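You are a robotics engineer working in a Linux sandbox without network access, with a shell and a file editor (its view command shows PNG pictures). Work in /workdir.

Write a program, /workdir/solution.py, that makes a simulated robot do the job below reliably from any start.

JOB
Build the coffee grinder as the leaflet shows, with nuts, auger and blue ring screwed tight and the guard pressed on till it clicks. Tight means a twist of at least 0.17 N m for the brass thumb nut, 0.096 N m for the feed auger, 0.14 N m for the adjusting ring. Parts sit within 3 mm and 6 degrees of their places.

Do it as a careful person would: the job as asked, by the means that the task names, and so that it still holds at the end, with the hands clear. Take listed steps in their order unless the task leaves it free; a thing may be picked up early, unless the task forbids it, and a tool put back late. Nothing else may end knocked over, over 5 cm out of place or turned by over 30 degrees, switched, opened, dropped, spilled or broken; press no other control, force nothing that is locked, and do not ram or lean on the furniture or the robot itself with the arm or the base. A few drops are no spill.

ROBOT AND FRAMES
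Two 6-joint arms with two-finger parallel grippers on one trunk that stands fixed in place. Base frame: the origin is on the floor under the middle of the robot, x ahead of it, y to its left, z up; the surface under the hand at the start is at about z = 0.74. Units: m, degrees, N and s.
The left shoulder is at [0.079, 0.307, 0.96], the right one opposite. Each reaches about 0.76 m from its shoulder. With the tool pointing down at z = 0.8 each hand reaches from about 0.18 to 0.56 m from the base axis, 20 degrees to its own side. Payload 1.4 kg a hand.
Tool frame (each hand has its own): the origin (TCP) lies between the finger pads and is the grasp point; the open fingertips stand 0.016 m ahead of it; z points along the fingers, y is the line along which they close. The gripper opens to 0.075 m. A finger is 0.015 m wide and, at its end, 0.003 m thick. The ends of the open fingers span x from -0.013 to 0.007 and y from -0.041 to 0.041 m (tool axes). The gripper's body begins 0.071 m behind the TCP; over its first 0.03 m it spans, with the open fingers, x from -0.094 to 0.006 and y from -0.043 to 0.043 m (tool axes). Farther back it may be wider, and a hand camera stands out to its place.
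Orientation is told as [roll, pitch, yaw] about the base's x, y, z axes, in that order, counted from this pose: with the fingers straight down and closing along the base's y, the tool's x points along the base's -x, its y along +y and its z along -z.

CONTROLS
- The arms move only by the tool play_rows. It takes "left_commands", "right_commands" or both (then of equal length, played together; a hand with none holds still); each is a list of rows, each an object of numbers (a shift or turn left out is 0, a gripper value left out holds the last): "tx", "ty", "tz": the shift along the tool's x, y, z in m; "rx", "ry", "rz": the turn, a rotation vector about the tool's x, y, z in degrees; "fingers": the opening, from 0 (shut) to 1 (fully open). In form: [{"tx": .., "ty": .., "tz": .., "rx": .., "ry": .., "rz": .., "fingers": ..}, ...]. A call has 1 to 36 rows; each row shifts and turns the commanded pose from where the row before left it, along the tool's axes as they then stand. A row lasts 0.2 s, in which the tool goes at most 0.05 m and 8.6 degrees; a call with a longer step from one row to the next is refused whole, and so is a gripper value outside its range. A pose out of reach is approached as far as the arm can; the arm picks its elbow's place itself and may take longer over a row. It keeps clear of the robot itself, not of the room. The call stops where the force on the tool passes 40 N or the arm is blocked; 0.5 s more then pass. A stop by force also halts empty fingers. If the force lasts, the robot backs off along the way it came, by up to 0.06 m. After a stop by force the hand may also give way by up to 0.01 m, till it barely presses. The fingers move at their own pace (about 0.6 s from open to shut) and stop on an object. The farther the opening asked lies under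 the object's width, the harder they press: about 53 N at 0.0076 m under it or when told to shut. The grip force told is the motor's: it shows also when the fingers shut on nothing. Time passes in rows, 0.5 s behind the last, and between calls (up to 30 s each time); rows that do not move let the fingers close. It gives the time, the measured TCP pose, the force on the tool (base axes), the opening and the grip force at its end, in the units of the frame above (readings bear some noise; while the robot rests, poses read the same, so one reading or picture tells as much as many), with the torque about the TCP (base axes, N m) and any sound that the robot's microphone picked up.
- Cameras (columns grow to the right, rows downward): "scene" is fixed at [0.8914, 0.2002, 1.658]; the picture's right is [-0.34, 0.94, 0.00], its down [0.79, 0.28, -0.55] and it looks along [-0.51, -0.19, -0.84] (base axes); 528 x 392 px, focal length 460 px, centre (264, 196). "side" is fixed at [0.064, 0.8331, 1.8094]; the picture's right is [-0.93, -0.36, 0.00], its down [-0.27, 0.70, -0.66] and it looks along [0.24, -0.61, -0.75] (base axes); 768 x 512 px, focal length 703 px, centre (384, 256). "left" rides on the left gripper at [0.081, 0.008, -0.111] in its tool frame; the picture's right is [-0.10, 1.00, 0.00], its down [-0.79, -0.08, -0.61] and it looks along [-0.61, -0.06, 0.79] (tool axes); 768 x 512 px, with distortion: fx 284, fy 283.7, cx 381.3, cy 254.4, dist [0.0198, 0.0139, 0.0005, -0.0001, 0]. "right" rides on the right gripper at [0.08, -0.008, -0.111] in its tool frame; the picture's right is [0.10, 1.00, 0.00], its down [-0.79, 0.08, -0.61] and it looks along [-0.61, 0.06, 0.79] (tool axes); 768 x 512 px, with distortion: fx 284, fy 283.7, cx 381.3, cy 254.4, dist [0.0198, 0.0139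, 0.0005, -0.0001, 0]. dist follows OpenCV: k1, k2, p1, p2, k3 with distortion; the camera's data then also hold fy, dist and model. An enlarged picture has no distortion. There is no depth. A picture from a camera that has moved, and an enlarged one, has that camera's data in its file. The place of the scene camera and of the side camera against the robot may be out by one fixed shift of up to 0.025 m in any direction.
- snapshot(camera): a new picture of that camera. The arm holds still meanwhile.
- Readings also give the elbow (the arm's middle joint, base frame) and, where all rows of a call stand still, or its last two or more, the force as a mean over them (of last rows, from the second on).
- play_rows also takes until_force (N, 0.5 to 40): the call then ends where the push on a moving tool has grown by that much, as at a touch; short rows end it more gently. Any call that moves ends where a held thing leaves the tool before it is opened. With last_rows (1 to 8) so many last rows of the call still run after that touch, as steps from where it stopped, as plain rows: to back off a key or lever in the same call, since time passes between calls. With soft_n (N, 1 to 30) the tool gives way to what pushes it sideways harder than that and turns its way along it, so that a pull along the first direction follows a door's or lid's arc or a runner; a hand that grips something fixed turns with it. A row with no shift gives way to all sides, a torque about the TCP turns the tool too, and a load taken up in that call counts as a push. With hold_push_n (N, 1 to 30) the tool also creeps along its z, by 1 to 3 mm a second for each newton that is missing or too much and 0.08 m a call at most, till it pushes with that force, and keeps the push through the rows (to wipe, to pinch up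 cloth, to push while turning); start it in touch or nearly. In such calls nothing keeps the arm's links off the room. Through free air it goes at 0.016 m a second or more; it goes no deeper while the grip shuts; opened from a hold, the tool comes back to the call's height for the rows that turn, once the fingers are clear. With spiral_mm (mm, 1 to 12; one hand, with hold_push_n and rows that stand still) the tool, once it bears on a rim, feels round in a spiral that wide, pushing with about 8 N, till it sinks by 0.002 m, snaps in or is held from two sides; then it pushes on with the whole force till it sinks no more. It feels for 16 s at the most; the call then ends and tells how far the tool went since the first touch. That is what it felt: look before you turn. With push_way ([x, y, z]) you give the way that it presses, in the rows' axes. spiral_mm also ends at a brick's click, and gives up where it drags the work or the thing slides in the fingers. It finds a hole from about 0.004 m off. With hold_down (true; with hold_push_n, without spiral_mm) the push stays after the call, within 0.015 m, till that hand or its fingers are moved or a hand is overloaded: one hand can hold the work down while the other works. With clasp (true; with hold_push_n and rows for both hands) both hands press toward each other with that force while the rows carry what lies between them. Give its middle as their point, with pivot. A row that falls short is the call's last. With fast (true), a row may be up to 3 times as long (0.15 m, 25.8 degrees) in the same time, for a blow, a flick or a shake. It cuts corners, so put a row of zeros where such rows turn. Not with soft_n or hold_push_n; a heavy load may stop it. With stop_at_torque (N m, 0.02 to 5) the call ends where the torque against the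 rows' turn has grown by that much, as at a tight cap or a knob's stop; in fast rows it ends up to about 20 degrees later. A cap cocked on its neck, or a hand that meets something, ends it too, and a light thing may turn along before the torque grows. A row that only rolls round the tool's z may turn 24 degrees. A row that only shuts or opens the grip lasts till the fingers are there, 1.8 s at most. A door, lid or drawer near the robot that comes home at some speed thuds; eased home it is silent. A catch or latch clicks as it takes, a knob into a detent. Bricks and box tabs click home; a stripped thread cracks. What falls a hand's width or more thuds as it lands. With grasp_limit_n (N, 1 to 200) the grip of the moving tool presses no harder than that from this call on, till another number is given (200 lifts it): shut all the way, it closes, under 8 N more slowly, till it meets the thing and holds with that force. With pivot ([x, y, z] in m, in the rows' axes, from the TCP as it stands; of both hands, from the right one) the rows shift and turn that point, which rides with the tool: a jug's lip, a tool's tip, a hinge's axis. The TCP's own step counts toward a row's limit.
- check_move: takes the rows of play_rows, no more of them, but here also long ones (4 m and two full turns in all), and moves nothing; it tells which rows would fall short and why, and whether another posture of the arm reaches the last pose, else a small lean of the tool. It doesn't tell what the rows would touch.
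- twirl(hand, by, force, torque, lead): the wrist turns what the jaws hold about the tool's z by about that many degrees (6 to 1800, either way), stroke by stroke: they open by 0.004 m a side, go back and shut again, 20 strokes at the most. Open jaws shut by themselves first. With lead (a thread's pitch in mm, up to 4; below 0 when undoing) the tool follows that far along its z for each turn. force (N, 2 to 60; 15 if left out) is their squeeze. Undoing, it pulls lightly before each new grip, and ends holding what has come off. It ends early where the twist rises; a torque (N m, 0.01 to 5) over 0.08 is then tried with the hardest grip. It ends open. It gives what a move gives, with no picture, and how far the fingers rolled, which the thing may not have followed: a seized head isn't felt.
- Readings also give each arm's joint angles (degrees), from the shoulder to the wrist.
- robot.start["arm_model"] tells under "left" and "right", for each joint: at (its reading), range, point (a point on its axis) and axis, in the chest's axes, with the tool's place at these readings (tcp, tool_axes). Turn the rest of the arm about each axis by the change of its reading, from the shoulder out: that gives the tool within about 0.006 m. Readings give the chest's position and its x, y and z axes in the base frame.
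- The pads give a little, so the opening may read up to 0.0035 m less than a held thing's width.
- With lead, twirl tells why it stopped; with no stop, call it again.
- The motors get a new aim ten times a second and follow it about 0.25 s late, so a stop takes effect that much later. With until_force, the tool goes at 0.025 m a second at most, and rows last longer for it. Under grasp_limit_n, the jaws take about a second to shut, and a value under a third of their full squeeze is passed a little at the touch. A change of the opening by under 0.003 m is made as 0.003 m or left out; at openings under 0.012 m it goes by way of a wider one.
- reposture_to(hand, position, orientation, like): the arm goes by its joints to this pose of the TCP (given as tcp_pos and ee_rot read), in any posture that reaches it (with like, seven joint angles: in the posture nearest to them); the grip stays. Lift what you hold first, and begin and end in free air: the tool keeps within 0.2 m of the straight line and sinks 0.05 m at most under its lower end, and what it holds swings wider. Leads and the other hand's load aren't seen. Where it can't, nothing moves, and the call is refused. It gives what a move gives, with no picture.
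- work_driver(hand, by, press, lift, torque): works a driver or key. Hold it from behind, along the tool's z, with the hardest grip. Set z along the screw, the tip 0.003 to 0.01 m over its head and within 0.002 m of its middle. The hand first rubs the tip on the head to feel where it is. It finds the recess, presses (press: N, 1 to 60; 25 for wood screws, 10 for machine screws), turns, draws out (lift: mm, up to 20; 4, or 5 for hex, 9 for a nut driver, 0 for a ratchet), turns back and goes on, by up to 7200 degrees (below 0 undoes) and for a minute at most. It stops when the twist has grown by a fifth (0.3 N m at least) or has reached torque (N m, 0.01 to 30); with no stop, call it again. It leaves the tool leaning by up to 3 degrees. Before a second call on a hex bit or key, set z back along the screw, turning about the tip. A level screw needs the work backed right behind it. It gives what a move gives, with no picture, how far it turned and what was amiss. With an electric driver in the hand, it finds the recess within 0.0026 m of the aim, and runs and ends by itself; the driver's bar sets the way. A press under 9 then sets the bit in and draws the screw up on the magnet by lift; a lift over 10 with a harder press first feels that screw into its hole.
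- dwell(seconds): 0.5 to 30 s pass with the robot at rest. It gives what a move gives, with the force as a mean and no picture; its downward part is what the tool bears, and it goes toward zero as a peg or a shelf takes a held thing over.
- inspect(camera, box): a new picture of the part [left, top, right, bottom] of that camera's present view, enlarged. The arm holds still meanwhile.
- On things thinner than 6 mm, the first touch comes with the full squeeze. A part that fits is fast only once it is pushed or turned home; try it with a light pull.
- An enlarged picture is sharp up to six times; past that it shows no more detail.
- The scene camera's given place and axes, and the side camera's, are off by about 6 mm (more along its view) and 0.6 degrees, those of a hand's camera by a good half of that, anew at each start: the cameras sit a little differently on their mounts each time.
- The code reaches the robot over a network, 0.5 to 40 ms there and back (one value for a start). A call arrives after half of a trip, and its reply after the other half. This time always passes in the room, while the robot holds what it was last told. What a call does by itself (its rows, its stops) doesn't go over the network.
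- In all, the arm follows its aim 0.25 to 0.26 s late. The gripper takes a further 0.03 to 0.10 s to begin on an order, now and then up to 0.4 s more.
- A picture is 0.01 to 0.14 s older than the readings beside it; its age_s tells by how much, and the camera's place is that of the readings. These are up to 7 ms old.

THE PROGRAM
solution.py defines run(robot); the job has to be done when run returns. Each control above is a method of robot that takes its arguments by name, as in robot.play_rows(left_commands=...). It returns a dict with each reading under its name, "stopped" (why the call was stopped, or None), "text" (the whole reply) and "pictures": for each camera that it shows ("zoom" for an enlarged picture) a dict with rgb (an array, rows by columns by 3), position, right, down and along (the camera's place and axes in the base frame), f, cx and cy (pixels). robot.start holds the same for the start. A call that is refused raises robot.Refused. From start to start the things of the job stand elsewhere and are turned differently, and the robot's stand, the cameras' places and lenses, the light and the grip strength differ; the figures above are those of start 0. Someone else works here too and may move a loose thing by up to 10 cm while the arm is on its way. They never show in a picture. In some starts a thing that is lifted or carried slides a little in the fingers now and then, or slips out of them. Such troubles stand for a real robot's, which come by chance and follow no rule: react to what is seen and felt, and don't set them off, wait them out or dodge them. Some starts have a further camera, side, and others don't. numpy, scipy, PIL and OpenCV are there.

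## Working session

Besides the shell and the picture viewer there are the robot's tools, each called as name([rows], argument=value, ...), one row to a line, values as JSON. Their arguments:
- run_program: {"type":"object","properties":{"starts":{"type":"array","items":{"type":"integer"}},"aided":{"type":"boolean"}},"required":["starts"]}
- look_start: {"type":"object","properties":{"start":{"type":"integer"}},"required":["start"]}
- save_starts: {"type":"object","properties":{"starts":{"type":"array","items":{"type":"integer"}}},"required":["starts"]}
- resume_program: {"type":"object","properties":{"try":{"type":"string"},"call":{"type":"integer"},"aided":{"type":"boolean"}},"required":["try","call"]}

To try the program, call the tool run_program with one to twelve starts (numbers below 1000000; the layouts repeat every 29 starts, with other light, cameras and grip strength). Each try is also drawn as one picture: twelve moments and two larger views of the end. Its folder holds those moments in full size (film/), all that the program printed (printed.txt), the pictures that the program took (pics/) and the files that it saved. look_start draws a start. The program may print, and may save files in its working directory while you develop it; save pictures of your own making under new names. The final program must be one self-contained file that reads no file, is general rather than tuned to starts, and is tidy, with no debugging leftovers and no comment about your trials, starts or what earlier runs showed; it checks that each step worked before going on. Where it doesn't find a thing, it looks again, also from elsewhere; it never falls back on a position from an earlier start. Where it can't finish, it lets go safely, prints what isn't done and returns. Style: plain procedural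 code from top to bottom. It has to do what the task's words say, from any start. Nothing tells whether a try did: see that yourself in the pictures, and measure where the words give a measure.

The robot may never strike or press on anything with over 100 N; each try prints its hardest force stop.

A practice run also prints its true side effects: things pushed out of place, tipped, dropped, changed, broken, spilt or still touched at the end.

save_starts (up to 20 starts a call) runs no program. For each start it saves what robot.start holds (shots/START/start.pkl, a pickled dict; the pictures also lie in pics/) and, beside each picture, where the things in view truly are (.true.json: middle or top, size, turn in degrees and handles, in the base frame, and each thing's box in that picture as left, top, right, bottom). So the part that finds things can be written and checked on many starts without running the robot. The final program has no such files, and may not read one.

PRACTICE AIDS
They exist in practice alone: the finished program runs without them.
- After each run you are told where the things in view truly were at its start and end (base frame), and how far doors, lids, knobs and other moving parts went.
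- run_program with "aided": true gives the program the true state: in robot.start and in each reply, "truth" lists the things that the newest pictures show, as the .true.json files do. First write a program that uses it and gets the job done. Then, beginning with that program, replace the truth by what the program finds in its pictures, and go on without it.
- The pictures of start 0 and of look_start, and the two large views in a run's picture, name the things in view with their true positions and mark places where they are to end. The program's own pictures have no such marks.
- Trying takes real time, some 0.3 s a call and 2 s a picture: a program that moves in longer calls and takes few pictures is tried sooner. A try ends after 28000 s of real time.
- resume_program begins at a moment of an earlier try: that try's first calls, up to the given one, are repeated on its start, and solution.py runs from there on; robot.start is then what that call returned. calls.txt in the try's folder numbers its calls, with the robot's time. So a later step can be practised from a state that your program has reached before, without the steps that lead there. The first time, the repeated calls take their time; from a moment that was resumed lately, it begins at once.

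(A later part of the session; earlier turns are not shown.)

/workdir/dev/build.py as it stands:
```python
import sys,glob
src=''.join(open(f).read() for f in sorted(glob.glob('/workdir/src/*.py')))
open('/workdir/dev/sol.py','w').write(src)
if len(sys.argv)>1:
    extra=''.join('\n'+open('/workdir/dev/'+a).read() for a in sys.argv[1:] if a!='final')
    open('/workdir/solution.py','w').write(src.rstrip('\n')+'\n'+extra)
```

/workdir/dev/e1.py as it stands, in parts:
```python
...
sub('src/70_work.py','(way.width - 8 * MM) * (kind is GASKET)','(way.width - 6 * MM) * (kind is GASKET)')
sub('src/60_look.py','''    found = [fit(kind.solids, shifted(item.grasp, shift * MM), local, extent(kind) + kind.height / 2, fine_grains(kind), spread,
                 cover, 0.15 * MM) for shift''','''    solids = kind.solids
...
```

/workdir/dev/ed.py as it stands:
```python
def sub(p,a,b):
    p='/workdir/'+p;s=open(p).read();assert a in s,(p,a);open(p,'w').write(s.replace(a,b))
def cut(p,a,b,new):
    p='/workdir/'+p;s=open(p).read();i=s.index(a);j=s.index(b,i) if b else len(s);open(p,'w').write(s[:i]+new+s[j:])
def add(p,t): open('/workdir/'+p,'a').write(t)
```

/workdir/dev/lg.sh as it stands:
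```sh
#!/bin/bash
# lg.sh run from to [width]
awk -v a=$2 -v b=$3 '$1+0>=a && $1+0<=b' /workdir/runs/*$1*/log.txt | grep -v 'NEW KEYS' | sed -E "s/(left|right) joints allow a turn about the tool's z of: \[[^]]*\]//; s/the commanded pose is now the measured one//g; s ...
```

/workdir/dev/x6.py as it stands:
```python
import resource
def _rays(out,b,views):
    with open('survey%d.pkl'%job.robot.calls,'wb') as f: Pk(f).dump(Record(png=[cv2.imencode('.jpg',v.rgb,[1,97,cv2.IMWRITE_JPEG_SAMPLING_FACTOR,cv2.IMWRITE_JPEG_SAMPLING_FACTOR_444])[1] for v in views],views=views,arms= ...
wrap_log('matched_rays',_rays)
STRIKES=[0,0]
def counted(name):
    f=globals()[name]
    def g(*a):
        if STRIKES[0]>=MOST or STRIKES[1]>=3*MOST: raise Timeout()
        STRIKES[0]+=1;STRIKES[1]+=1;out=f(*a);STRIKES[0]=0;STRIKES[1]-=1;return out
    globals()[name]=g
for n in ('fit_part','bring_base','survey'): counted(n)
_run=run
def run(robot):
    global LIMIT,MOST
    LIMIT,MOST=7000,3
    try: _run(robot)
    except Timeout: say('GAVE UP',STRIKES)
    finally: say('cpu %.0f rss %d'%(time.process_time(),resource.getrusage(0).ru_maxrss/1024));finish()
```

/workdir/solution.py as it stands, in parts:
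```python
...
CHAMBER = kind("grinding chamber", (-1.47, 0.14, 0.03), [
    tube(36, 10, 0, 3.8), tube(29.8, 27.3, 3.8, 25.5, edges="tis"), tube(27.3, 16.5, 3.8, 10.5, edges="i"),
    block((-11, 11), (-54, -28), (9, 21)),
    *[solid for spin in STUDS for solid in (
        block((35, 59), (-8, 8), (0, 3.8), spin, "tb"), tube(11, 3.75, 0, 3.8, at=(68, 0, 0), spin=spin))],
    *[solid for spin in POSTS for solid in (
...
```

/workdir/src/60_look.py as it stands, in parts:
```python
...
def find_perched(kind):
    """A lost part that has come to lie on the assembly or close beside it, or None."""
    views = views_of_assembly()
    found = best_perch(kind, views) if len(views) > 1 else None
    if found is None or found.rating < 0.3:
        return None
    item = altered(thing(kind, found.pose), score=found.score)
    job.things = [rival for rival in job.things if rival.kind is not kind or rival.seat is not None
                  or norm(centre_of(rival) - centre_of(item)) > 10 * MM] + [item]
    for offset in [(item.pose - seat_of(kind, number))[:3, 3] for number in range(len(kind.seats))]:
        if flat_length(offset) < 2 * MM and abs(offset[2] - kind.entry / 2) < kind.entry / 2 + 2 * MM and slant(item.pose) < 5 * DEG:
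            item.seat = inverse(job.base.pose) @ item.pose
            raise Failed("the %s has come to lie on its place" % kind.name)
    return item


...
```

```bash
cd /workdir; for r in 025 028 029 030 031; do echo -n "$r: "; for d in runs/${r}_*; do s=${d##*start}; echo -n "$((s%29)) "; done; echo; done
cd dev; python3 - <<'E'
from ed import *
sub('src/60_look.py',"if found is None or found.rating < 0.3:","if found is None or found.rating < (0.3 if kind is CHAMBER else 0.4):")
E
cd ..; python3 dev/build.py devkit.py x6.py; python3 -c "import ast;ast.parse(open('solution.py').read())"; grep -n "0.3 if kind is CHAMBER" solution.py; tail -8 solution.py; df -h /workdir | tail -1
```

```text
025: 0 2 3 6 7 9 13 16 21 24 
028: 13 14 19 21 22 25 1 3 4 8 10 12 
029: 13 5 11 15 17 18 20 23 26 27 28 8 
030: 0 1 2 3 6 7 9 13 16 22 24 25 
031: 3 24 4 5 8 10 12 14 15 19 21 28 
1837:    if found is None or found.rating < (0.3 if kind is CHAMBER else 0.4):
for n in ('fit_part','bring_base','survey'): counted(n)
_run=run
def run(robot):
    global LIMIT,MOST
    LIMIT,MOST=7000,3
    try: _run(robot)
    except Timeout: say('GAVE UP',STRIKES)
    finally: say('cpu %.0f rss %d'%(time.process_time(),resource.getrusage(0).ru_maxrss/1024));finish()
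/dev/vda        252G   15G   67G  18% /
```

run_program(starts=[232,238,243,245,248,249,250,252,254,255,258,259])

```text
start 232: the program ran to its end; ended at 1719 s after 1057 calls; force stops 0; side effects: none; picture: runs/033_start232/film.png
truly, at the start (base frame, m): grinder base middle [0.524, 0.005, 0.779], turned -103.0 degrees; drive gear middle [0.329, 0.128, 0.755], turned 47.0 degrees; grinding chamber middle [0.521, 0.24, 0.772], turned -90.0 degrees; felt washer middle [0.431, 0.18, 0.757], turned -90.0 degrees; paddle wheel middle [0.421, 0.26, 0.759], turned -90.0 degrees; cone burr middle [0.308, 0.252, 0.757], turned 65.0 degrees; short spring middle [0.307, -0.367, 0.755], turned -58.0 degrees; short spring middle [0.386, -0.335, 0.755], turned 170.0 degrees; short spring middle [0.576, -0.291, 0.755], turned -106.0 degrees; burr carrier middle [0.536, -0.2, 0.759], turned -90.0 degrees; ring burr middle [0.402, 0.374, 0.76], turned -159.0 degrees; hopper gasket middle [0.416, -0.29, 0.753], turned -90.0 degrees; brass thumb nut middle [0.336, -0.145, 0.755], turned 131.0 degrees; brass thumb nut middle [0.285, -0.42, 0.747], turned 51.0 degrees; feed auger middle [0.489, 0.429, 0.749], turned -169.0 degrees; adjusting ring middle [0.437, -0.216, 0.756], turned -179.0 degrees
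truly, at the end (base frame, m): grinder base middle [0.394, 0.005, 0.779], turned -90.0 degrees; drive gear middle [0.394, 0.005, 0.767], turned 60.0 degrees; grinding chamber middle [0.39, 0.005, 0.792], turned -90.0 degrees; felt washer middle [0.394, 0.004, 0.778], turned -123.0 degrees; paddle wheel middle [0.394, 0.005, 0.785], turned -124.0 degrees; cone burr middle [0.394, 0.004, 0.798], turned 72.0 degrees; short spring middle [0.375, -0.029, 0.801], turned 15.0 degrees; short spring middle [0.374, 0.037, 0.801], turned -140.0 degrees; short spring middle [0.433, 0.004, 0.801], turned -81.0 degrees; burr carrier middle [0.404, 0.004, 0.806], turned -90.0 degrees; ring burr middle [0.394, 0.004, 0.81], turned 154.0 degrees; hopper gasket middle [0.394, 0.004, 0.83], turned -45.0 degrees; brass thumb nut middle [0.394, -0.063, 0.779], turned 97.0 degrees; brass thumb nut middle [0.394, 0.073, 0.779], turned 141.0 degrees; feed auger middle [0.394, 0.005, 0.818], turned 27.0 degrees; adjusting ring middle [0.394, 0.004, 0.822], turned -147.0 degrees
The grinder is built.
1057 cpu 306 rss 275

start 238: the program ran to its end; ended at 1833 s after 1160 calls; force stops 0; side effects: none; picture: runs/033_start238/film.png
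truly, at the start (base frame, m): grinder base middle [0.637, 0.057, 0.779], turned -175.0 degrees; drive gear middle [0.397, 0.264, 0.757], turned 83.0 degrees; grinding chamber middle [0.621, 0.29, 0.772], turned -90.0 degrees; felt washer middle [0.531, 0.23, 0.757], turned -90.0 degrees; paddle wheel middle [0.521, 0.31, 0.759], turned -90.0 degrees; cone burr middle [0.401, 0.472, 0.753], turned 81.0 degrees; short spring middle [0.389, -0.336, 0.747], turned -64.0 degrees; short spring middle [0.431, -0.231, 0.755], turned 111.0 degrees; short spring middle [0.385, -0.369, 0.747], turned 70.0 degrees; burr carrier middle [0.636, -0.15, 0.759], turned -90.0 degrees; ring burr middle [0.525, 0.389, 0.76], turned 167.0 degrees; hopper gasket middle [0.612, -0.243, 0.753], turned 135.0 degrees; brass thumb nut middle [0.471, -0.169, 0.755], turned -172.0 degrees; brass thumb nut middle [0.387, -0.239, 0.749], turned 132.0 degrees; feed auger middle [0.417, 0.162, 0.749], turned -162.0 degrees; adjusting ring middle [0.535, -0.128, 0.756], turned 103.0 degrees
truly, at the end (base frame, m): grinder base middle [0.452, 0.063, 0.779], turned -150.0 degrees; grinding chamber middle [0.451, 0.068, 0.792], turned -150.0 degrees; paddle wheel middle [0.452, 0.063, 0.785], turned -124.0 degrees; cone burr middle [0.453, 0.064, 0.798], turned -33.0 degrees; short spring middle [0.471, 0.097, 0.801], turned -3.0 degrees; short spring middle [0.472, 0.031, 0.801], turned 165.0 degrees; short spring middle [0.415, 0.063, 0.801], turned 109.0 degrees; burr carrier middle [0.457, 0.072, 0.806], turned -30.0 degrees; ring burr middle [0.453, 0.064, 0.81], turned 126.0 degrees; hopper gasket middle [0.453, 0.064, 0.83], turned 172.0 degrees; brass thumb nut middle [0.394, 0.029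, 0.779], turned -151.0 degrees; brass thumb nut middle [0.511, 0.098, 0.779], turned 168.0 degrees; feed auger middle [0.452, 0.063, 0.818], turned -110.0 degrees; adjusting ring middle [0.452, 0.064, 0.822], turned 118.0 degrees; finger guard middle [0.452, 0.064, 0.842], turned 95.0 degrees; grinder fittings board middle [0.541, -0.226, 0.747], turned -90.0 degrees
The grinder is built.
1160 cpu 311 rss 279

start 243: the program ran to its end; ended at 1732 s after 1035 calls; force stops 0; side effects: none; picture: runs/033_start243/film.png
truly, at the start (base frame, m): grinder base middle [0.565, 0.043, 0.779], turned 24.0 degrees; drive gear middle [0.368, 0.282, 0.757], turned -163.0 degrees; grinding chamber middle [0.59, 0.293, 0.772], turned -92.0 degrees; felt washer middle [0.498, 0.236, 0.757], turned -92.0 degrees; paddle wheel middle [0.49, 0.316, 0.759], turned -92.0 degrees; cone burr middle [0.393, 0.19, 0.754], turned -7.0 degrees; short spring middle [0.582, -0.076, 0.747], turned 140.0 degrees; short spring middle [0.377, -0.089, 0.755], turned 131.0 degrees; short spring middle [0.421, -0.19, 0.755], turned 0.0 degrees; burr carrier middle [0.586, -0.144, 0.759], turned -89.0 degrees; ring burr middle [0.48, 0.421, 0.76], turned 88.0 degrees; hopper gasket middle [0.468, -0.237, 0.753], turned -89.0 degrees; brass thumb nut middle [0.366, -0.248, 0.755], turned 62.0 degrees; brass thumb nut middle [0.427, -0.331, 0.755], turned -92.0 degrees; feed auger middle [0.394, 0.468, 0.759], turned 1.0 degrees; adjusting ring middle [0.467, -0.142, 0.756], turned -89.0 degrees
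truly, at the end (base frame, m): grinder base middle [0.407, 0.055, 0.779], turned 21.0 degrees; drive gear middle [0.407, 0.055, 0.767], turned 165.0 degrees; grinding chamber middle [0.408, 0.05, 0.792], turned 21.0 degrees; paddle wheel middle [0.407, 0.055, 0.785], turned -129.0 degrees; cone burr middle [0.407, 0.055, 0.798], turned 34.0 degrees; short spring middle [0.392, 0.09, 0.801], turned -115.0 degrees; short spring middle [0.382, 0.025, 0.801], turned 141.0 degrees; short spring middle [0.443, 0.049, 0.801], turned 30.0 degrees; burr carrier middle [0.415, 0.053, 0.806], turned -99.0 degrees; ring burr middle [0.406, 0.054, 0.81], turned 43.0 degrees; hopper gasket middle [0.405, 0.054, 0.83], turned -56.0 degrees; brass thumb nut middle [0.471, 0.079, 0.779], turned 69.0 degrees; brass thumb nut middle [0.343, 0.031, 0.779], turned -63.0 degrees; feed auger middle [0.407, 0.055, 0.818], turned -59.0 degrees; adjusting ring middle [0.405, 0.054, 0.822], turned -60.0 degrees; finger guard middle [0.405, 0.054, 0.842], turned 48.0 degrees
62 FAILED the right arm stopped: stopped in row 1 (right hand): the held thing left the tool; the commanded po @ send<set_fingers<take<stage<bring_base
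Trying again: the right arm stopped: stopped in row 1 (right hand): the held thing left the tool; the commanded pose is now the measured one
The grinder is built.
1035 cpu 323 rss 261

start 245: the program ran to its end; ended at 1573 s after 895 calls; force stops 0; side effects: none; picture: runs/033_start245/film.png
truly, at the start (base frame, m): grinder base middle [0.464, 0.116, 0.779], turned 178.0 degrees; drive gear middle [0.351, 0.294, 0.757], turned 159.0 degrees; grinding chamber middle [0.545, 0.432, 0.772], turned -173.0 degrees; felt washer middle [0.432, 0.34, 0.757], turned -89.0 degrees; paddle wheel middle [0.42, 0.419, 0.759], turned -89.0 degrees; cone burr middle [0.299, 0.471, 0.757], turned 168.0 degrees; short spring middle [0.353, -0.218, 0.755], turned 166.0 degrees; short spring middle [0.347, 0.024, 0.745], turned 179.0 degrees; short spring middle [0.366, -0.184, 0.755], turned 149.0 degrees; burr carrier middle [0.536, -0.05, 0.759], turned -90.0 degrees; ring burr middle [0.422, 0.514, 0.76], turned -89.0 degrees; hopper gasket middle [0.416, -0.14, 0.753], turned -90.0 degrees; brass thumb nut middle [0.285, -0.116, 0.752], turned 63.0 degrees; brass thumb nut middle [0.306, 0.019, 0.75], turned 163.0 degrees; feed auger middle [0.547, 0.521, 0.759], turned 175.0 degrees; adjusting ring middle [0.424, -0.023, 0.756], turned 75.0 degrees
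truly, at the end (base frame, m): grinder base middle [0.464, 0.116, 0.779], turned 178.0 degrees; drive gear middle [0.464, 0.116, 0.767], turned 178.0 degrees; grinding chamber middle [0.464, 0.121, 0.792], turned 178.0 degrees; felt washer middle [0.464, 0.116, 0.778], turned -116.0 degrees; paddle wheel middle [0.464, 0.116, 0.785], turned -128.0 degrees; cone burr middle [0.464, 0.116, 0.798], turned 84.0 degrees; short spring middle [0.496, 0.134, 0.801], turned -130.0 degrees; short spring middle [0.348, 0.01, 0.745], turned -44.0 degrees; short spring middle [0.462, 0.079, 0.801], turned 160.0 degrees; burr carrier middle [0.535, -0.055, 0.759], turned -89.0 degrees; ring burr middle [0.422, 0.514, 0.76], turned -89.0 degrees; hopper gasket middle [0.417, -0.147, 0.753], turned -89.0 degrees; brass thumb nut middle [0.532, 0.113, 0.779], turned -44.0 degrees; brass thumb nut middle [0.396, 0.119, 0.779], turned -166.0 degrees; feed auger middle [0.464, 0.116, 0.818], turned 125.0 degrees; adjusting ring middle [0.423, -0.029, 0.756], turned 76.0 degrees
153 FAILED the left arm stopped: stopped in row 5 (left hand): the held thing left the tool; the commanded pose @ send<follow<descend_to<set_down<stage<fetch<fit_part
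Trying again: the left arm stopped: stopped in row 5 (left hand): the held thing left the tool; the commanded pose is now the measured one
709 FAILED the left arm stopped: stopped in row 1 (left hand): the held thing left the tool; the commanded pose @ send<set_fingers<take<stage<fetch<fit_part
Trying again: the left arm stopped: stopped in row 1 (left hand): the held thing left the tool; the commanded pose is now the measured one
834 FAILED the fingers missed the short spring @ take<stage<fetch<fit_part
Trying again: the fingers missed the short spring
874 FAILED the left arm stopped: stopped in row 1 (left hand): the held thing left the tool; the commanded pose @ send<set_fingers<take<stage<fetch<fit_part
Trying again: the left arm stopped: stopped in row 1 (left hand): the held thing left the tool; the commanded pose is now the measured one
892 FAILED the fingers missed the short spring @ take<stage<fetch<fit_part
Trying again: the fingers missed the short spring
895 GAVE UP [3, 5]
895 cpu 376 rss 257

start 248: the program ran to its end; ended at 1967 s after 1164 calls; force stops 0; side effects: none; picture: runs/033_start248/film.png
truly, at the start (base frame, m): grinder base middle [0.528, 0.102, 0.779], turned -80.0 degrees; drive gear middle [0.373, 0.32, 0.757], turned 170.0 degrees; grinding chamber middle [0.585, 0.333, 0.772], turned -95.0 degrees; felt washer middle [0.489, 0.281, 0.757], turned -95.0 degrees; paddle wheel middle [0.486, 0.362, 0.759], turned -95.0 degrees; cone burr middle [0.591, 0.508, 0.755], turned 33.0 degrees; short spring middle [0.427, -0.24, 0.755], turned -120.0 degrees; short spring middle [0.408, -0.173, 0.755], turned 55.0 degrees; short spring middle [0.422, -0.298, 0.755], turned -34.0 degrees; burr carrier middle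 [0.585, -0.084, 0.759], turned -88.0 degrees; ring burr middle [0.499, 0.456, 0.76], turned -95.0 degrees; hopper gasket middle [0.467, -0.163, 0.753], turned -107.0 degrees; brass thumb nut middle [0.335, -0.043, 0.749], turned -78.0 degrees; brass thumb nut middle [0.332, -0.095, 0.752], turned -78.0 degrees; feed auger middle [0.336, 0.472, 0.751], turned 158.0 degrees; adjusting ring middle [0.45, -0.066, 0.756], turned 149.0 degrees
truly, at the end (base frame, m): grinder base middle [0.402, 0.109, 0.779], turned -64.0 degrees; drive gear middle [0.402, 0.109, 0.767], turned 139.0 degrees; grinding chamber middle [0.397, 0.107, 0.792], turned -64.0 degrees; felt washer middle [0.401, 0.109, 0.778], turned -124.0 degrees; paddle wheel middle [0.402, 0.109, 0.785], turned -130.0 degrees; cone burr middle [0.402, 0.11, 0.798], turned -42.0 degrees; short spring middle [0.369, 0.13, 0.801], turned -79.0 degrees; short spring middle [0.435, 0.126, 0.801], turned 81.0 degrees; short spring middle [0.399, 0.071, 0.801], turned 15.0 degrees; burr carrier middle [0.393, 0.114, 0.806], turned 56.0 degrees; ring burr middle [0.4, 0.109, 0.81], turned -157.0 degrees; hopper gasket middle [0.401, 0.109, 0.83], turned -77.0 degrees; brass thumb nut middle [0.432, 0.048, 0.779], turned -125.0 degrees; brass thumb nut middle [0.372, 0.17, 0.779], turned 20.0 degrees; feed auger middle [0.402, 0.109, 0.818], turned 85.0 degrees; adjusting ring middle [0.401, 0.109, 0.822], turned 163.0 degrees
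910 FAILED the left arm stopped: stopped in row 7 (left hand): the held thing left the tool; the commanded pose @ send<follow<travel<descend_to<put_on<fit_part
Trying again: the left arm stopped: stopped in row 7 (left hand): the held thing left the tool; the commanded pose is now the measured one
The grinder is built.
1164 cpu 374 rss 289

start 249: the program ran to its end; ended at 1850 s after 1155 calls; force stops 0; side effects: none; picture: runs/033_start249/film.png
truly, at the start (base frame, m): grinder base middle [0.545, -0.048, 0.779], turned -91.0 degrees; drive gear middle [0.388, 0.08, 0.757], turned 23.0 degrees; grinding chamber middle [0.631, 0.155, 0.772], turned -84.0 degrees; felt washer middle [0.519, 0.117, 0.757], turned -89.0 degrees; paddle wheel middle [0.508, 0.197, 0.759], turned -89.0 degrees; cone burr middle [0.387, 0.304, 0.757], turned -131.0 degrees; short spring middle [0.694, -0.178, 0.747], turned 153.0 degrees; short spring middle [0.558, -0.182, 0.747], turned -117.0 degrees; short spring middle [0.464, -0.285, 0.755], turned 106.0 degrees; burr carrier middle [0.623, -0.275, 0.759], turned 165.0 degrees; ring burr middle [0.493, 0.3, 0.76], turned 98.0 degrees; hopper gasket middle [0.516, -0.34, 0.753], turned -90.0 degrees; brass thumb nut middle [0.387, -0.229, 0.749], turned 131.0 degrees; brass thumb nut middle [0.466, -0.441, 0.755], turned -154.0 degrees; feed auger middle [0.461, 0.096, 0.759], turned 142.0 degrees; adjusting ring middle [0.516, -0.245, 0.756], turned -90.0 degrees
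truly, at the end (base frame, m): grinder base middle [0.452, -0.059, 0.779], turned -89.0 degrees; drive gear middle [0.452, -0.059, 0.767], turned 22.0 degrees; grinding chamber middle [0.448, -0.059, 0.792], turned -89.0 degrees; felt washer middle [0.452, -0.06, 0.778], turned -115.0 degrees; paddle wheel middle [0.452, -0.059, 0.785], turned -122.0 degrees; cone burr middle [0.452, -0.059, 0.798], turned 152.0 degrees; short spring middle [0.433, -0.093, 0.801], turned 171.0 degrees; short spring middle [0.49, -0.057, 0.801], turned -58.0 degrees; short spring middle [0.433, -0.026, 0.801], turned 143.0 degrees; burr carrier middle [0.448, -0.067, 0.806], turned 151.0 degrees; ring burr middle [0.453, -0.059, 0.81], turned 55.0 degrees; hopper gasket middle [0.453, -0.058, 0.83], turned -54.0 degrees; brass thumb nut middle [0.451, 0.009, 0.779], turned 141.0 degrees; brass thumb nut middle [0.453, -0.127, 0.779], turned -143.0 degrees; feed auger middle [0.452, -0.059, 0.818], turned 124.0 degrees; adjusting ring middle [0.452, -0.059, 0.822], turned -70.0 degrees
927 FAILED the adjusting ring isn't under the hand @ take<fetch<fit_part
Trying again: the adjusting ring isn't under the hand
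The grinder is built.
1155 cpu 325 rss 292

start 250: the program ran to its end; ended at 4110 s after 2130 calls; force stops 0; side effects: none; picture: runs/033_start250/film.png
truly, at the start (base frame, m): grinder base middle [0.603, -0.03, 0.779], turned -170.0 degrees; drive gear middle [0.446, 0.123, 0.757], turned -88.0 degrees; grinding chamber middle [0.621, 0.19, 0.772], turned -90.0 degrees; felt washer middle [0.531, 0.13, 0.757], turned -90.0 degrees; paddle wheel middle [0.521, 0.21, 0.759], turned -90.0 degrees; cone burr middle [0.412, 0.196, 0.757], turned -139.0 degrees; short spring middle [0.422, -0.362, 0.755], turned 59.0 degrees; short spring middle [0.386, -0.315, 0.747], turned 110.0 degrees; short spring middle [0.444, -0.275, 0.755], turned 51.0 degrees; burr carrier middle [0.64, -0.192, 0.759], turned -71.0 degrees; ring burr middle [0.526, 0.305, 0.76], turned -90.0 degrees; hopper gasket middle [0.516, -0.34, 0.753], turned -90.0 degrees; brass thumb nut middle [0.545, -0.434, 0.755], turned -74.0 degrees; brass thumb nut middle [0.387, -0.433, 0.751], turned 174.0 degrees; feed auger middle [0.411, 0.336, 0.759], turned 151.0 degrees; adjusting ring middle [0.512, -0.226, 0.756], turned 82.0 degrees
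truly, at the end (base frame, m): grinder base middle [0.447, -0.053, 0.779], turned -163.0 degrees; drive gear middle [0.447, -0.054, 0.767], turned -112.0 degrees; grinding chamber middle [0.446, -0.049, 0.792], turned -163.0 degrees; felt washer middle [0.447, -0.053, 0.778], turned -113.0 degrees; paddle wheel middle [0.447, -0.053, 0.785], turned -121.0 degrees; cone burr middle [0.447, -0.054, 0.798], turned -178.0 degrees; short spring middle [0.41, -0.046, 0.801], turned 99.0 degrees; short spring middle [0.472, -0.026, 0.801], turned 137.0 degrees; short spring middle [0.458, -0.091, 0.801], turned 72.0 degrees; burr carrier middle [0.453, -0.046, 0.806], turned -43.0 degrees; ring burr middle [0.446, -0.054, 0.81], turned -138.0 degrees; hopper gasket middle [0.447, -0.054, 0.83], turned -22.0 degrees; brass thumb nut middle [0.382, -0.073, 0.779], turned -56.0 degrees; brass thumb nut middle [0.512, -0.033, 0.779], turned 122.0 degrees; feed auger middle [0.447, -0.053, 0.818], turned -78.0 degrees; adjusting ring middle [0.447, -0.053, 0.822], turned 106.0 degrees
311 FAILED the right arm stopped: stopped in row 10 (right hand): the held thing left the tool; the commanded p @ send<follow<travel<descend_to<set_down<stage<fetch<fit_part
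Trying again: the right arm stopped: stopped in row 10 (right hand): the held thing left the tool; the commanded pose is now the measured one
759 FAILED the left arm stopped: stopped in row 6 (left hand): the held thing left the tool; the commanded pose @ send<follow<travel<descend_to<put_on<fit_part
Trying again: the left arm stopped: stopped in row 6 (left hand): the held thing left the tool; the commanded pose is now the measured one
1064 FAILED no hand can bring the feed auger to its place @ fetch<fit_part
Trying again: no hand can bring the feed auger to its place
2041 FAILED the hopper gasket isn't seen in the fingers @ enter<put_on<fit_part
Trying again: the hopper gasket isn't seen in the fingers
The grinder is built.
2130 cpu 1153 rss 279

start 252: the program ran to its end; ended at 1523 s after 877 calls; force stops 0; side effects: none; picture: runs/033_start252/film.png
truly, at the start (base frame, m): grinder base middle [0.515, 0.063, 0.779], turned -18.0 degrees; drive gear middle [0.312, 0.228, 0.757], turned 125.0 degrees; grinding chamber middle [0.522, 0.29, 0.772], turned -90.0 degrees; felt washer middle [0.431, 0.23, 0.757], turned -90.0 degrees; paddle wheel middle [0.421, 0.31, 0.759], turned -90.0 degrees; cone burr middle [0.284, 0.383, 0.753], turned -138.0 degrees; short spring middle [0.554, -0.349, 0.755], turned 22.0 degrees; short spring middle [0.578, -0.283, 0.755], turned -8.0 degrees; short spring middle [0.298, -0.151, 0.755], turned -72.0 degrees; burr carrier middle [0.536, -0.15, 0.759], turned -90.0 degrees; ring burr middle [0.388, 0.379, 0.76], turned -177.0 degrees; hopper gasket middle [0.416, -0.24, 0.753], turned -90.0 degrees; brass thumb nut middle [0.523, -0.081, 0.749], turned 2.0 degrees; brass thumb nut middle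 [0.323, -0.353, 0.755], turned 44.0 degrees; feed auger middle [0.285, 0.459, 0.751], turned 31.0 degrees; adjusting ring middle [0.43, -0.121, 0.756], turned 101.0 degrees
truly, at the end (base frame, m): grinder base middle [0.41, 0.051, 0.779], turned -16.0 degrees; drive gear middle [0.41, 0.051, 0.767], turned 129.0 degrees; grinding chamber middle [0.409, 0.047, 0.792], turned -16.0 degrees; felt washer middle [0.409, 0.051, 0.778], turned -77.0 degrees; paddle wheel middle [0.41, 0.051, 0.785], turned -128.0 degrees; cone burr middle [0.41, 0.052, 0.798], turned -175.0 degrees; short spring middle [0.374, 0.043, 0.801], turned 72.0 degrees; short spring middle [0.421, 0.089, 0.801], turned 39.0 degrees; short spring middle [0.298, -0.151, 0.755], turned -72.0 degrees; burr carrier middle [0.536, -0.15, 0.759], turned -90.0 degrees; ring burr middle [0.388, 0.379, 0.76], turned -177.0 degrees; hopper gasket middle [0.416, -0.24, 0.753], turned -90.0 degrees; brass thumb nut middle [0.475, 0.032, 0.779], turned -72.0 degrees; brass thumb nut middle [0.345, 0.07, 0.779], turned 123.0 degrees; feed auger middle [0.41, 0.051, 0.818], turned -57.0 degrees; adjusting ring middle [0.43, -0.121, 0.756], turned 101.0 degrees
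106 FAILED the grinding chamber isn't under the hand @ take<stage<fetch<fit_part
Trying again: the grinding chamber isn't under the hand
751 FAILED the fingers missed the short spring @ take<stage<fetch<fit_part
Trying again: the fingers missed the short spring
833 FAILED the fingers missed the short spring @ take<stage<fetch<fit_part
Trying again: the fingers missed the short spring
853 FAILED the fingers missed the short spring @ take<stage<fetch<fit_part
Trying again: the fingers missed the short spring
874 FAILED the fingers missed the short spring @ take<stage<fetch<fit_part
Trying again: the fingers missed the short spring
877 GAVE UP [3, 5]
877 cpu 308 rss 281

start 254: the program ran to its end; ended at 2477 s after 1597 calls; force stops 0; side effects: none; picture: runs/033_start254/film.png
truly, at the start (base frame, m): grinder base middle [0.578, 0.044, 0.779], turned -6.0 degrees; drive gear middle [0.455, 0.203, 0.757], turned -29.0 degrees; grinding chamber middle [0.666, 0.287, 0.772], turned -95.0 degrees; felt washer middle [0.57, 0.235, 0.757], turned -95.0 degrees; paddle wheel middle [0.568, 0.316, 0.759], turned -95.0 degrees; cone burr middle [0.434, 0.351, 0.754], turned -116.0 degrees; short spring middle [0.438, -0.149, 0.745], turned -90.0 degrees; short spring middle [0.518, -0.347, 0.755], turned 48.0 degrees; short spring middle [0.501, -0.255, 0.755], turned 161.0 degrees; burr carrier middle [0.688, -0.107, 0.759], turned -72.0 degrees; ring burr middle [0.499, 0.307, 0.76], turned -48.0 degrees; hopper gasket middle [0.638, -0.24, 0.753], turned 100.0 degrees; brass thumb nut middle [0.475, -0.309, 0.755], turned -117.0 degrees; brass thumb nut middle [0.721, -0.204, 0.755], turned 38.0 degrees; feed auger middle [0.486, 0.472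, 0.759], turned 71.0 degrees; adjusting ring middle [0.558, -0.183, 0.756], turned -114.0 degrees
truly, at the end (base frame, m): grinder base middle [0.506, 0.054, 0.779], turned -10.0 degrees; drive gear middle [0.505, 0.054, 0.767], turned -11.0 degrees; grinding chamber middle [0.504, 0.05, 0.792], turned -10.0 degrees; felt washer middle [0.505, 0.054, 0.778], turned -116.0 degrees; paddle wheel middle [0.506, 0.053, 0.785], turned -127.0 degrees; cone burr middle [0.505, 0.054, 0.798], turned 105.0 degrees; short spring middle [0.535, 0.03, 0.801], turned 115.0 degrees; short spring middle [0.469, 0.041, 0.801], turned 110.0 degrees; short spring middle [0.511, 0.091, 0.801], turned -145.0 degrees; burr carrier middle [0.512, 0.048, 0.806], turned -130.0 degrees; ring burr middle [0.505, 0.054, 0.81], turned -80.0 degrees; hopper gasket middle [0.504, 0.055, 0.83], turned 126.0 degrees; brass thumb nut middle [0.439, 0.065, 0.779], turned -62.0 degrees; brass thumb nut middle [0.573, 0.042, 0.779], turned 47.0 degrees; feed auger middle [0.506, 0.054, 0.818], turned 22.0 degrees; adjusting ring middle [0.504, 0.054, 0.822], turned -87.0 degrees
691 FAILED the fingers are caught beside the brass thumb nut @ screw<fit_part
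Trying again: the fingers are caught beside the brass thumb nut
798 FAILED the right arm stopped: stopped in row 3 (right hand): the held thing left the tool; the commanded po @ send<follow<rise<take<fetch<fit_part
Trying again: the right arm stopped: stopped in row 3 (right hand): the held thing left the tool; the commanded pose is now the measured one
1001 FAILED the left arm stopped: stopped in row 3 (left hand): the held thing left the tool; the commanded pose @ send<follow<rise<take<fetch<fit_part
Trying again: the left arm stopped: stopped in row 3 (left hand): the held thing left the tool; the commanded pose is now the measured one
The grinder is built.
1597 cpu 356 rss 291

start 255: the program ran to its end; ended at 1701 s after 1031 calls; force stops 0; side effects: none; picture: runs/033_start255/film.png
truly, at the start (base frame, m): grinder base middle [0.434, 0.003, 0.779], turned -9.0 degrees; drive gear middle [0.346, 0.166, 0.757], turned 112.0 degrees; grinding chamber middle [0.542, 0.232, 0.772], turned -111.0 degrees; felt washer middle [0.431, 0.18, 0.757], turned -90.0 degrees; paddle wheel middle [0.421, 0.26, 0.759], turned -90.0 degrees; cone burr middle [0.424, 0.391, 0.757], turned -175.0 degrees; short spring middle [0.285, -0.308, 0.747], turned 57.0 degrees; short spring middle [0.383, -0.205, 0.755], turned 48.0 degrees; short spring middle [0.426, -0.42, 0.755], turned 61.0 degrees; burr carrier middle [0.512, -0.202, 0.759], turned -83.0 degrees; ring burr middle [0.487, 0.364, 0.76], turned 98.0 degrees; hopper gasket middle [0.443, -0.284, 0.753], turned -175.0 degrees; brass thumb nut middle [0.362, -0.17, 0.755], turned -119.0 degrees; brass thumb nut middle [0.337, -0.271, 0.755], turned -123.0 degrees; feed auger middle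 [0.286, 0.24, 0.751], turned 163.0 degrees; adjusting ring middle [0.434, -0.213, 0.756], turned -85.0 degrees
truly, at the end (base frame, m): grinder base middle [0.434, 0.003, 0.779], turned -9.0 degrees; drive gear middle [0.433, 0.002, 0.767], turned 119.0 degrees; grinding chamber middle [0.433, -0.003, 0.792], turned -9.0 degrees; felt washer middle [0.433, 0.002, 0.778], turned -112.0 degrees; paddle wheel middle [0.433, 0.003, 0.785], turned -122.0 degrees; cone burr middle [0.433, 0.002, 0.798], turned 131.0 degrees; short spring middle [0.397, -0.011, 0.801], turned 156.0 degrees; short spring middle [0.44, 0.039, 0.801], turned 64.0 degrees; short spring middle [0.464, -0.022, 0.801], turned 117.0 degrees; burr carrier middle [0.435, 0.011, 0.806], turned -9.0 degrees; ring burr middle [0.433, 0.002, 0.81], turned 54.0 degrees; hopper gasket middle [0.433, 0.002, 0.83], turned -133.0 degrees; brass thumb nut middle [0.501, -0.008, 0.779], turned -151.0 degrees; brass thumb nut middle [0.367, 0.014, 0.779], turned -137.0 degrees; feed auger middle [0.434, 0.003, 0.818], turned -161.0 degrees; adjusting ring middle [0.433, 0.002, 0.822], turned -61.0 degrees
The grinder is built.
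1031 cpu 324 rss 255

start 258: the program ran to its end; ended at 1690 s after 1021 calls; force stops 0; side effects: none; picture: runs/033_start258/film.png
truly, at the start (base frame, m): grinder base middle [0.443, -0.005, 0.779], turned -165.0 degrees; drive gear middle [0.331, 0.163, 0.757], turned 61.0 degrees; grinding chamber middle [0.535, 0.259, 0.772], turned -5.0 degrees; felt washer middle [0.423, 0.194, 0.757], turned -93.0 degrees; paddle wheel middle [0.417, 0.274, 0.759], turned -93.0 degrees; cone burr middle [0.291, 0.411, 0.755], turned -12.0 degrees; short spring middle [0.333, -0.221, 0.755], turned 48.0 degrees; short spring middle [0.355, -0.315, 0.755], turned -104.0 degrees; short spring middle [0.372, -0.388, 0.755], turned -62.0 degrees; burr carrier middle [0.536, -0.2, 0.759], turned -90.0 degrees; ring burr middle [0.483, 0.376, 0.76], turned 83.0 degrees; hopper gasket middle [0.416, -0.29, 0.753], turned -90.0 degrees; brass thumb nut middle [0.331, -0.175, 0.755], turned -90.0 degrees; brass thumb nut middle [0.528, -0.39, 0.755], turned -149.0 degrees; feed auger middle [0.384, 0.4, 0.759], turned -139.0 degrees; adjusting ring middle [0.402, -0.173, 0.756], turned -117.0 degrees
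truly, at the end (base frame, m): grinder base middle [0.443, -0.005, 0.779], turned -164.0 degrees; drive gear middle [0.443, -0.005, 0.767], turned 70.0 degrees; grinding chamber middle [0.441, 0.0, 0.792], turned -164.0 degrees; felt washer middle [0.442, -0.005, 0.778], turned -164.0 degrees; paddle wheel middle [0.443, -0.004, 0.785], turned -131.0 degrees; cone burr middle [0.442, -0.005, 0.798], turned -164.0 degrees; short spring middle [0.453, -0.041, 0.801], turned 40.0 degrees; short spring middle [0.468, 0.023, 0.801], turned -44.0 degrees; short spring middle [0.405, 0.004, 0.801], turned 3.0 degrees; burr carrier middle [0.449, 0.002, 0.806], turned -44.0 degrees; ring burr middle [0.442, -0.004, 0.81], turned 39.0 degrees; hopper gasket middle [0.441, -0.004, 0.83], turned -47.0 degrees; brass thumb nut middle [0.377, -0.023, 0.779], turned -130.0 degrees; brass thumb nut middle [0.508, 0.014, 0.779], turned -124.0 degrees; feed auger middle [0.443, -0.005, 0.818], turned 160.0 degrees; adjusting ring middle [0.442, -0.004, 0.822], turned -104.0 degrees
The grinder is built.
1021 cpu 322 rss 257

start 259: the program ran to its end; ended at 318 s after 178 calls; force stops 0; side effects: none; picture: runs/033_start259/film.png
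truly, at the start (base frame, m): grinder base middle [0.516, 0.045, 0.779], turned -51.0 degrees; drive gear middle [0.353, 0.251, 0.756], turned 98.0 degrees; grinding chamber middle [0.584, 0.286, 0.772], turned -91.0 degrees; felt washer middle [0.493, 0.228, 0.757], turned -91.0 degrees; paddle wheel middle [0.484, 0.308, 0.759], turned -91.0 degrees; cone burr middle [0.446, 0.204, 0.757], turned -20.0 degrees; short spring middle [0.406, -0.199, 0.755], turned 104.0 degrees; short spring middle [0.418, -0.253, 0.755], turned -2.0 degrees; short spring middle [0.44, -0.334, 0.755], turned 110.0 degrees; burr carrier middle [0.586, -0.15, 0.759], turned -90.0 degrees; ring burr middle [0.491, 0.374, 0.76], turned -100.0 degrees; hopper gasket middle [0.475, -0.244, 0.753], turned 76.0 degrees; brass thumb nut middle [0.632, -0.301, 0.755], turned -35.0 degrees; brass thumb nut middle [0.401, -0.331, 0.755], turned -133.0 degrees; feed auger middle [0.496, 0.47, 0.751], turned 77.0 degrees; adjusting ring middle [0.472, -0.171, 0.756], turned -2.0 degrees
truly, at the end (base frame, m): 
88 FAILED the left arm stopped: stopped in row 6 (left hand): the held thing left the tool; the commanded pose @ send<follow<travel<descend_to<put_on<fit_part
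Trying again: the left arm stopped: stopped in row 6 (left hand): the held thing left the tool; the commanded pose is now the measured one
161 FAILED the fingers missed the drive gear @ take<fetch<fit_part
Trying again: the fingers missed the drive gear
175 FAILED the fingers missed the drive gear @ take<fetch<fit_part
Trying again: the fingers missed the drive gear
178 GAVE UP [3, 3]
178 cpu 92 rss 250
```

```bash
cd /workdir; dev/lg.sh 033_start259 84 178 170 | grep -v -E "^[0-9]+ (MOVE|ROWS)" | head -70; ls runs/033_start259/ov | tail -22 | tr '\n' ' '
```

```text
84 shut F [-0.3 0.1 2.5] T [-0.03 0.04 -0.03] open 19.0 grip 15
86 !! stopped in row 6 (left hand): the held thing left the tool; stopped in row 6 (left hand): the held thing left the tool; 
88 FAILED the left arm stopped: stopped in row 6 (left hand): the held thing left the tool; @ send<follow<travel<descend_to<put_on<fit_part
90 let go at z 99.6 F [-0.6 0.5 0.6] T [ 0 0.02 -0.02] open 0.0 grip 20
97 study drive gear -0.07 moved [ 8.2 -7.6 -0.2] at [424.7 114.2 761.1] tilt 0
108 PERCH drive gear r 0.38 sc 0.38 n 495 [462.2 169.7 755.3] tilt 10 base [406.4 58.1 737.6] views 4 TRUE [] [] cpu 12
150 SEARCH drive gear grinding chamber [583 297 771] t0 r0.66; finger guard [ 573 -257 761] t0 r0.66; burr carrier [ 580 -137 760] t0 r0.55; adjusting ring [ 477 -160 755
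154 study drive gear 0.45 moved [2.5 2.6 0.8] at [466.6 167.2 760 ] tilt 0
154 take drive gear l c2.7 [l9 r0 y3]->[l10 r0 y2] stop 0 w20 g[ 3. 0 26.] to [406 54 783]
159 settle 0 moves from [-0.6 0.6 -0.5] to 0.6 [-0.6 0.6 -0.5] [0.07 0.13 0.06]
160 settle 0 moves from [-0.6 0.5 -0.7] to 0.7 [-0.6 0.5 -0.7] [0.06 0.11 0.06]
161 shut F [ 0.5 -0.5 0.6] T [ 0 -0.02 -0.03] open 0.0 grip 3
161 FAILED the fingers missed the drive gear @ take<fetch<fit_part
168 study drive gear 0.45 moved [-0.2 1.2 -1. ] at [466.6 167.4 758.3] tilt 0
168 take drive gear l c2.6 [l9 r0 y-20]->[l10 r0 y2] stop 0 w20 g[ 3. 0 26.] to [406 54 783]
173 settle 0 moves from [ 1. -0.5 1.1] to 0.8 [ 1. -0.5 1.1] [ 0 -0.3 0.09]
174 settle 0 moves from [-0.4 0 -1. ] to 0.8 [-0.4 0 -1. ] [0.12 0.07 0.09]
175 shut F [ 0.2 -0.6 1.8] T [0.08 0.02 0 ] open 0.0 grip 2
175 FAILED the fingers missed the drive gear @ take<fetch<fit_part
178 GAVE UP [3, 3]
178 cpu 92 rss 250
050_base_nderbase.jpg 050_base_nderbase.pkl 073_base_nderbase.jpg 073_base_nderbase.pkl 077_study_rivegear.jpg 077_study_rivegear.pkl 097_study_rivegear.jpg 097_study_rivegear.pkl 108_perch_rivegear.jpg 108_perch_rivegear.pkl 154_study_rivegear.jpg 154_study_rivegear.pkl 168_study_rivegear.jpg 168_study_rivegear.pkl 
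```

```bash
cd /workdir; dev/lg.sh 033_start252 735 877 190 | head -60; ls runs/033_start252/ov | tail -16 | tr '\n' ' '
```

```text
741 study short spring 0.30 moved [-8.6 0.9 -1.9] at [347.1 -1.4 756.5] tilt 90
741 take short spring r c9.1 [l0 r2 y117]->[l0 r9 y-63] stop 0 w10 g[-12. 0 14.] to [295 161 758]
749 settle 3 moves from [1.8 0.8 1. ] to 1.1 [0.7 0.9 0.6] [ 0.43 -0.34 -2.05]
750 settle 0 moves from [-0.1 0.8 -0.9] to 0.8 [-0.1 0.8 -0.9] [0.04 0.03 0.02]
751 shut F [-0.2 0.2 0.1] T [ 0 0 -0.02] open 0.0 grip 0
751 FAILED the fingers missed the short spring @ take<stage<fetch<fit_part
758 study short spring 0.58 moved [ 1.3 0.4 -0.9] at [ 565.9 -291.4 755.6] tilt 0
758 take short spring r c2.0 [l25 r0 y-1]->[l24 r0 y0] stop 0 w10 g[ 5. 0 19.] to [413 79 813]
763 settle 0 moves from [-0.6 0.4 -1.2] to 0.6 [-0.6 0.4 -1.2] [0.12 0.18 0.03]
764 settle 0 moves from [0.7 0.4 0.9] to 0.8 [0.7 0.4 0.9] [ 0.12 -0.13 0.03]
765 shut F [-2. 0.6 1.8] T [-0.01 0 0.02] open 8.6 grip 34
771 held 0.50 views [0.66 0.62] grasp change [-0.1 -0.1 0.4] [-0.39 1.98 0.43] base [-0.1 -0.3 -0.2] tilt 0.3 spin 0.1
772 settle 0 moves from [0.2 0.1 1.4] to 0.5 [0.2 0.1 1.4] [ 0.13 -0.21 0.04]
773 sink 10.6 went [-1.5 -1.7 -9.5] F [0.6 0 0.2] T [ 0.04 0.04 -0.02] open 8.6 grip 34
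776 on pin True [1.2, 1.8, 0.4]
776 entered True [-0.5 -0.7 15.2] entry 24.0
779 let go at z 55.6 F [0.5 0.7 0.1] T [0.02 0.02 0.01] open 8.6 grip 34
783 seated short spring h 1.1 sc 0.52 [0.64 0.6 ] [ 0.3 -0.4 1.8] tilt 0.3 spin 0.1 
783 CHECKPOINT short spring cpu 280
790 study short spring 0.64 moved [-0.7 0.3 -0.4] at [ 541. -357. 755.5] tilt 0
790 take short spring r c1.5 [l14 r0 y1]->[l14 r0 y0] stop 0 w10 g[ 3. 0 20.] to [365 36 814]
795 settle 0 moves from [ 0.2 -0.7 0.3] to 0.5 [ 0.2 -0.7 0.3] [-0.17 -0.3 -0.17]
796 settle 0 moves from [ 0.4 -0.3 -1.2] to 1.0 [ 0.4 -0.3 -1.2] [-0.07 0.09 -0.12]
797 shut F [-1.2 0.5 1.4] T [0 0.02 0 ] open 8.6 grip 18
802 held 0.54 views [0.65 0.59] grasp change [ 1.6 -0.1 0.1] [ 0.24 1.98 -0.16] base [ 0.6 0.3 -1.6] tilt 0.2 spin -0.1
805 settle 2 moves from [-1.3 0.7 1.2] to 0.5 [0.2 0.4 1.4] [-0.13 -0.31 1.75]
806 sink 10.6 went [-1.9 -2.2 -9.3] F [-0.9 -0.7 -0.3] T [-0.01 -0.02 -0.05] open 8.6 grip 19
809 on pin True [1.1, 1.8, 0.8]
809 entered True [-0.6 -0.9 14. ] entry 24.0
812 let go at z 55.9 F [0.9 1.3 3.5] T [-0.03 0.06 0.03] open 8.6 grip 18
816 seated short spring h 0.0 sc 0.66 [0.65 0.62] [ 0.7 -0.1 0.7] tilt 1.2 spin 0.1 
816 CHECKPOINT short spring cpu 285
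825 study short spring 0.35 moved [-7.9 2.6 -2.4] at [335.6 4.5 757.1] tilt 90
825 take short spring r c23.2 [l-24 r2 y112]->[l45 r0 y-12] stop 0 w10 g[11. 0 19.] to [404 149 761]
831 settle 0 moves from [0.3 0.5 0.2] to 0.4 [0.3 0.5 0.2] [-0.04 0 0.25]
832 settle 0 moves from [ 0.5 1.1 -0.2] to 0.7 [ 0.5 1.1 -0.2] [ 0.46 -0.23 0.01]
833 shut F [-0.6 0.3 0.6] T [-0.03 0.02 0.01] open 0.0 grip 21
833 FAILED the fingers missed the short spring @ take<stage<fetch<fit_part
845 study short spring 0.32 moved [0.7 0 0.4] at [335.8 4.9 757.4] tilt 90
845 take short spring r c26.7 [l-24 r2 y113]->[l45 r0 y-12] stop 0 w10 g[11. 0 19.] to [404 149 761]
851 settle 0 moves from [-0.2 -0.3 -0.8] to 0.4 [-0.2 -0.3 -0.8] [-0.24 0.41 0.18]
852 settle 0 moves from [ 1.1 0.8 -0.2] to 0.7 [ 1.1 0.8 -0.2] [ 0.48 -0.3 -0.4 ]
853 shut F [-0.3 -1.1 0.1] T [ 0.04 -0.02 -0.02] open 0.0 grip 17
853 FAILED the fingers missed the short spring @ take<stage<fetch<fit_part
865 study short spring 0.32 moved [1.2 0.3 0.1] at [336.6 5.1 757.3] tilt 90
865 take short spring r c31.1 [l-25 r2 y116]->[l45 r0 y-12] stop 0 w10 g[11. 0 19.] to [404 149 761]
872 settle 1 moves from [-1.1 2.2 0.7] to 0.5 [0 0.2 0.6] [ 0.85 -0.26 -0.68]
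873 settle 0 moves from [-0.4 -0.1 0.1] to 0.2 [-0.4 -0.1 0.1] [0 0.12 -0.01]
874 shut F [0.1 0.1 1.9] T [-0.01 0.03 -0.02] open 0.0 grip 14
874 FAILED the fingers missed the short spring @ take<stage<fetch<fit_part
877 GAVE UP [3, 5]
877 cpu 308 rss 281
771_held_rtspring.jpg 771_held_rtspring.pkl 783_seat_rtspring.jpg 783_seat_rtspring.pkl 790_study_rtspring.jpg 790_study_rtspring.pkl 802_held_rtspring.jpg 802_held_rtspring.pkl 816_seat_rtspring.jpg 816_seat_rtspring.pkl 825_study_rtspring.jpg 825_study_rtspring.pkl 845_study_rtspring.jpg 845_study_rtspring.pkl 865_study_rtspring.jpg 865_study_rtspring.pkl 
```

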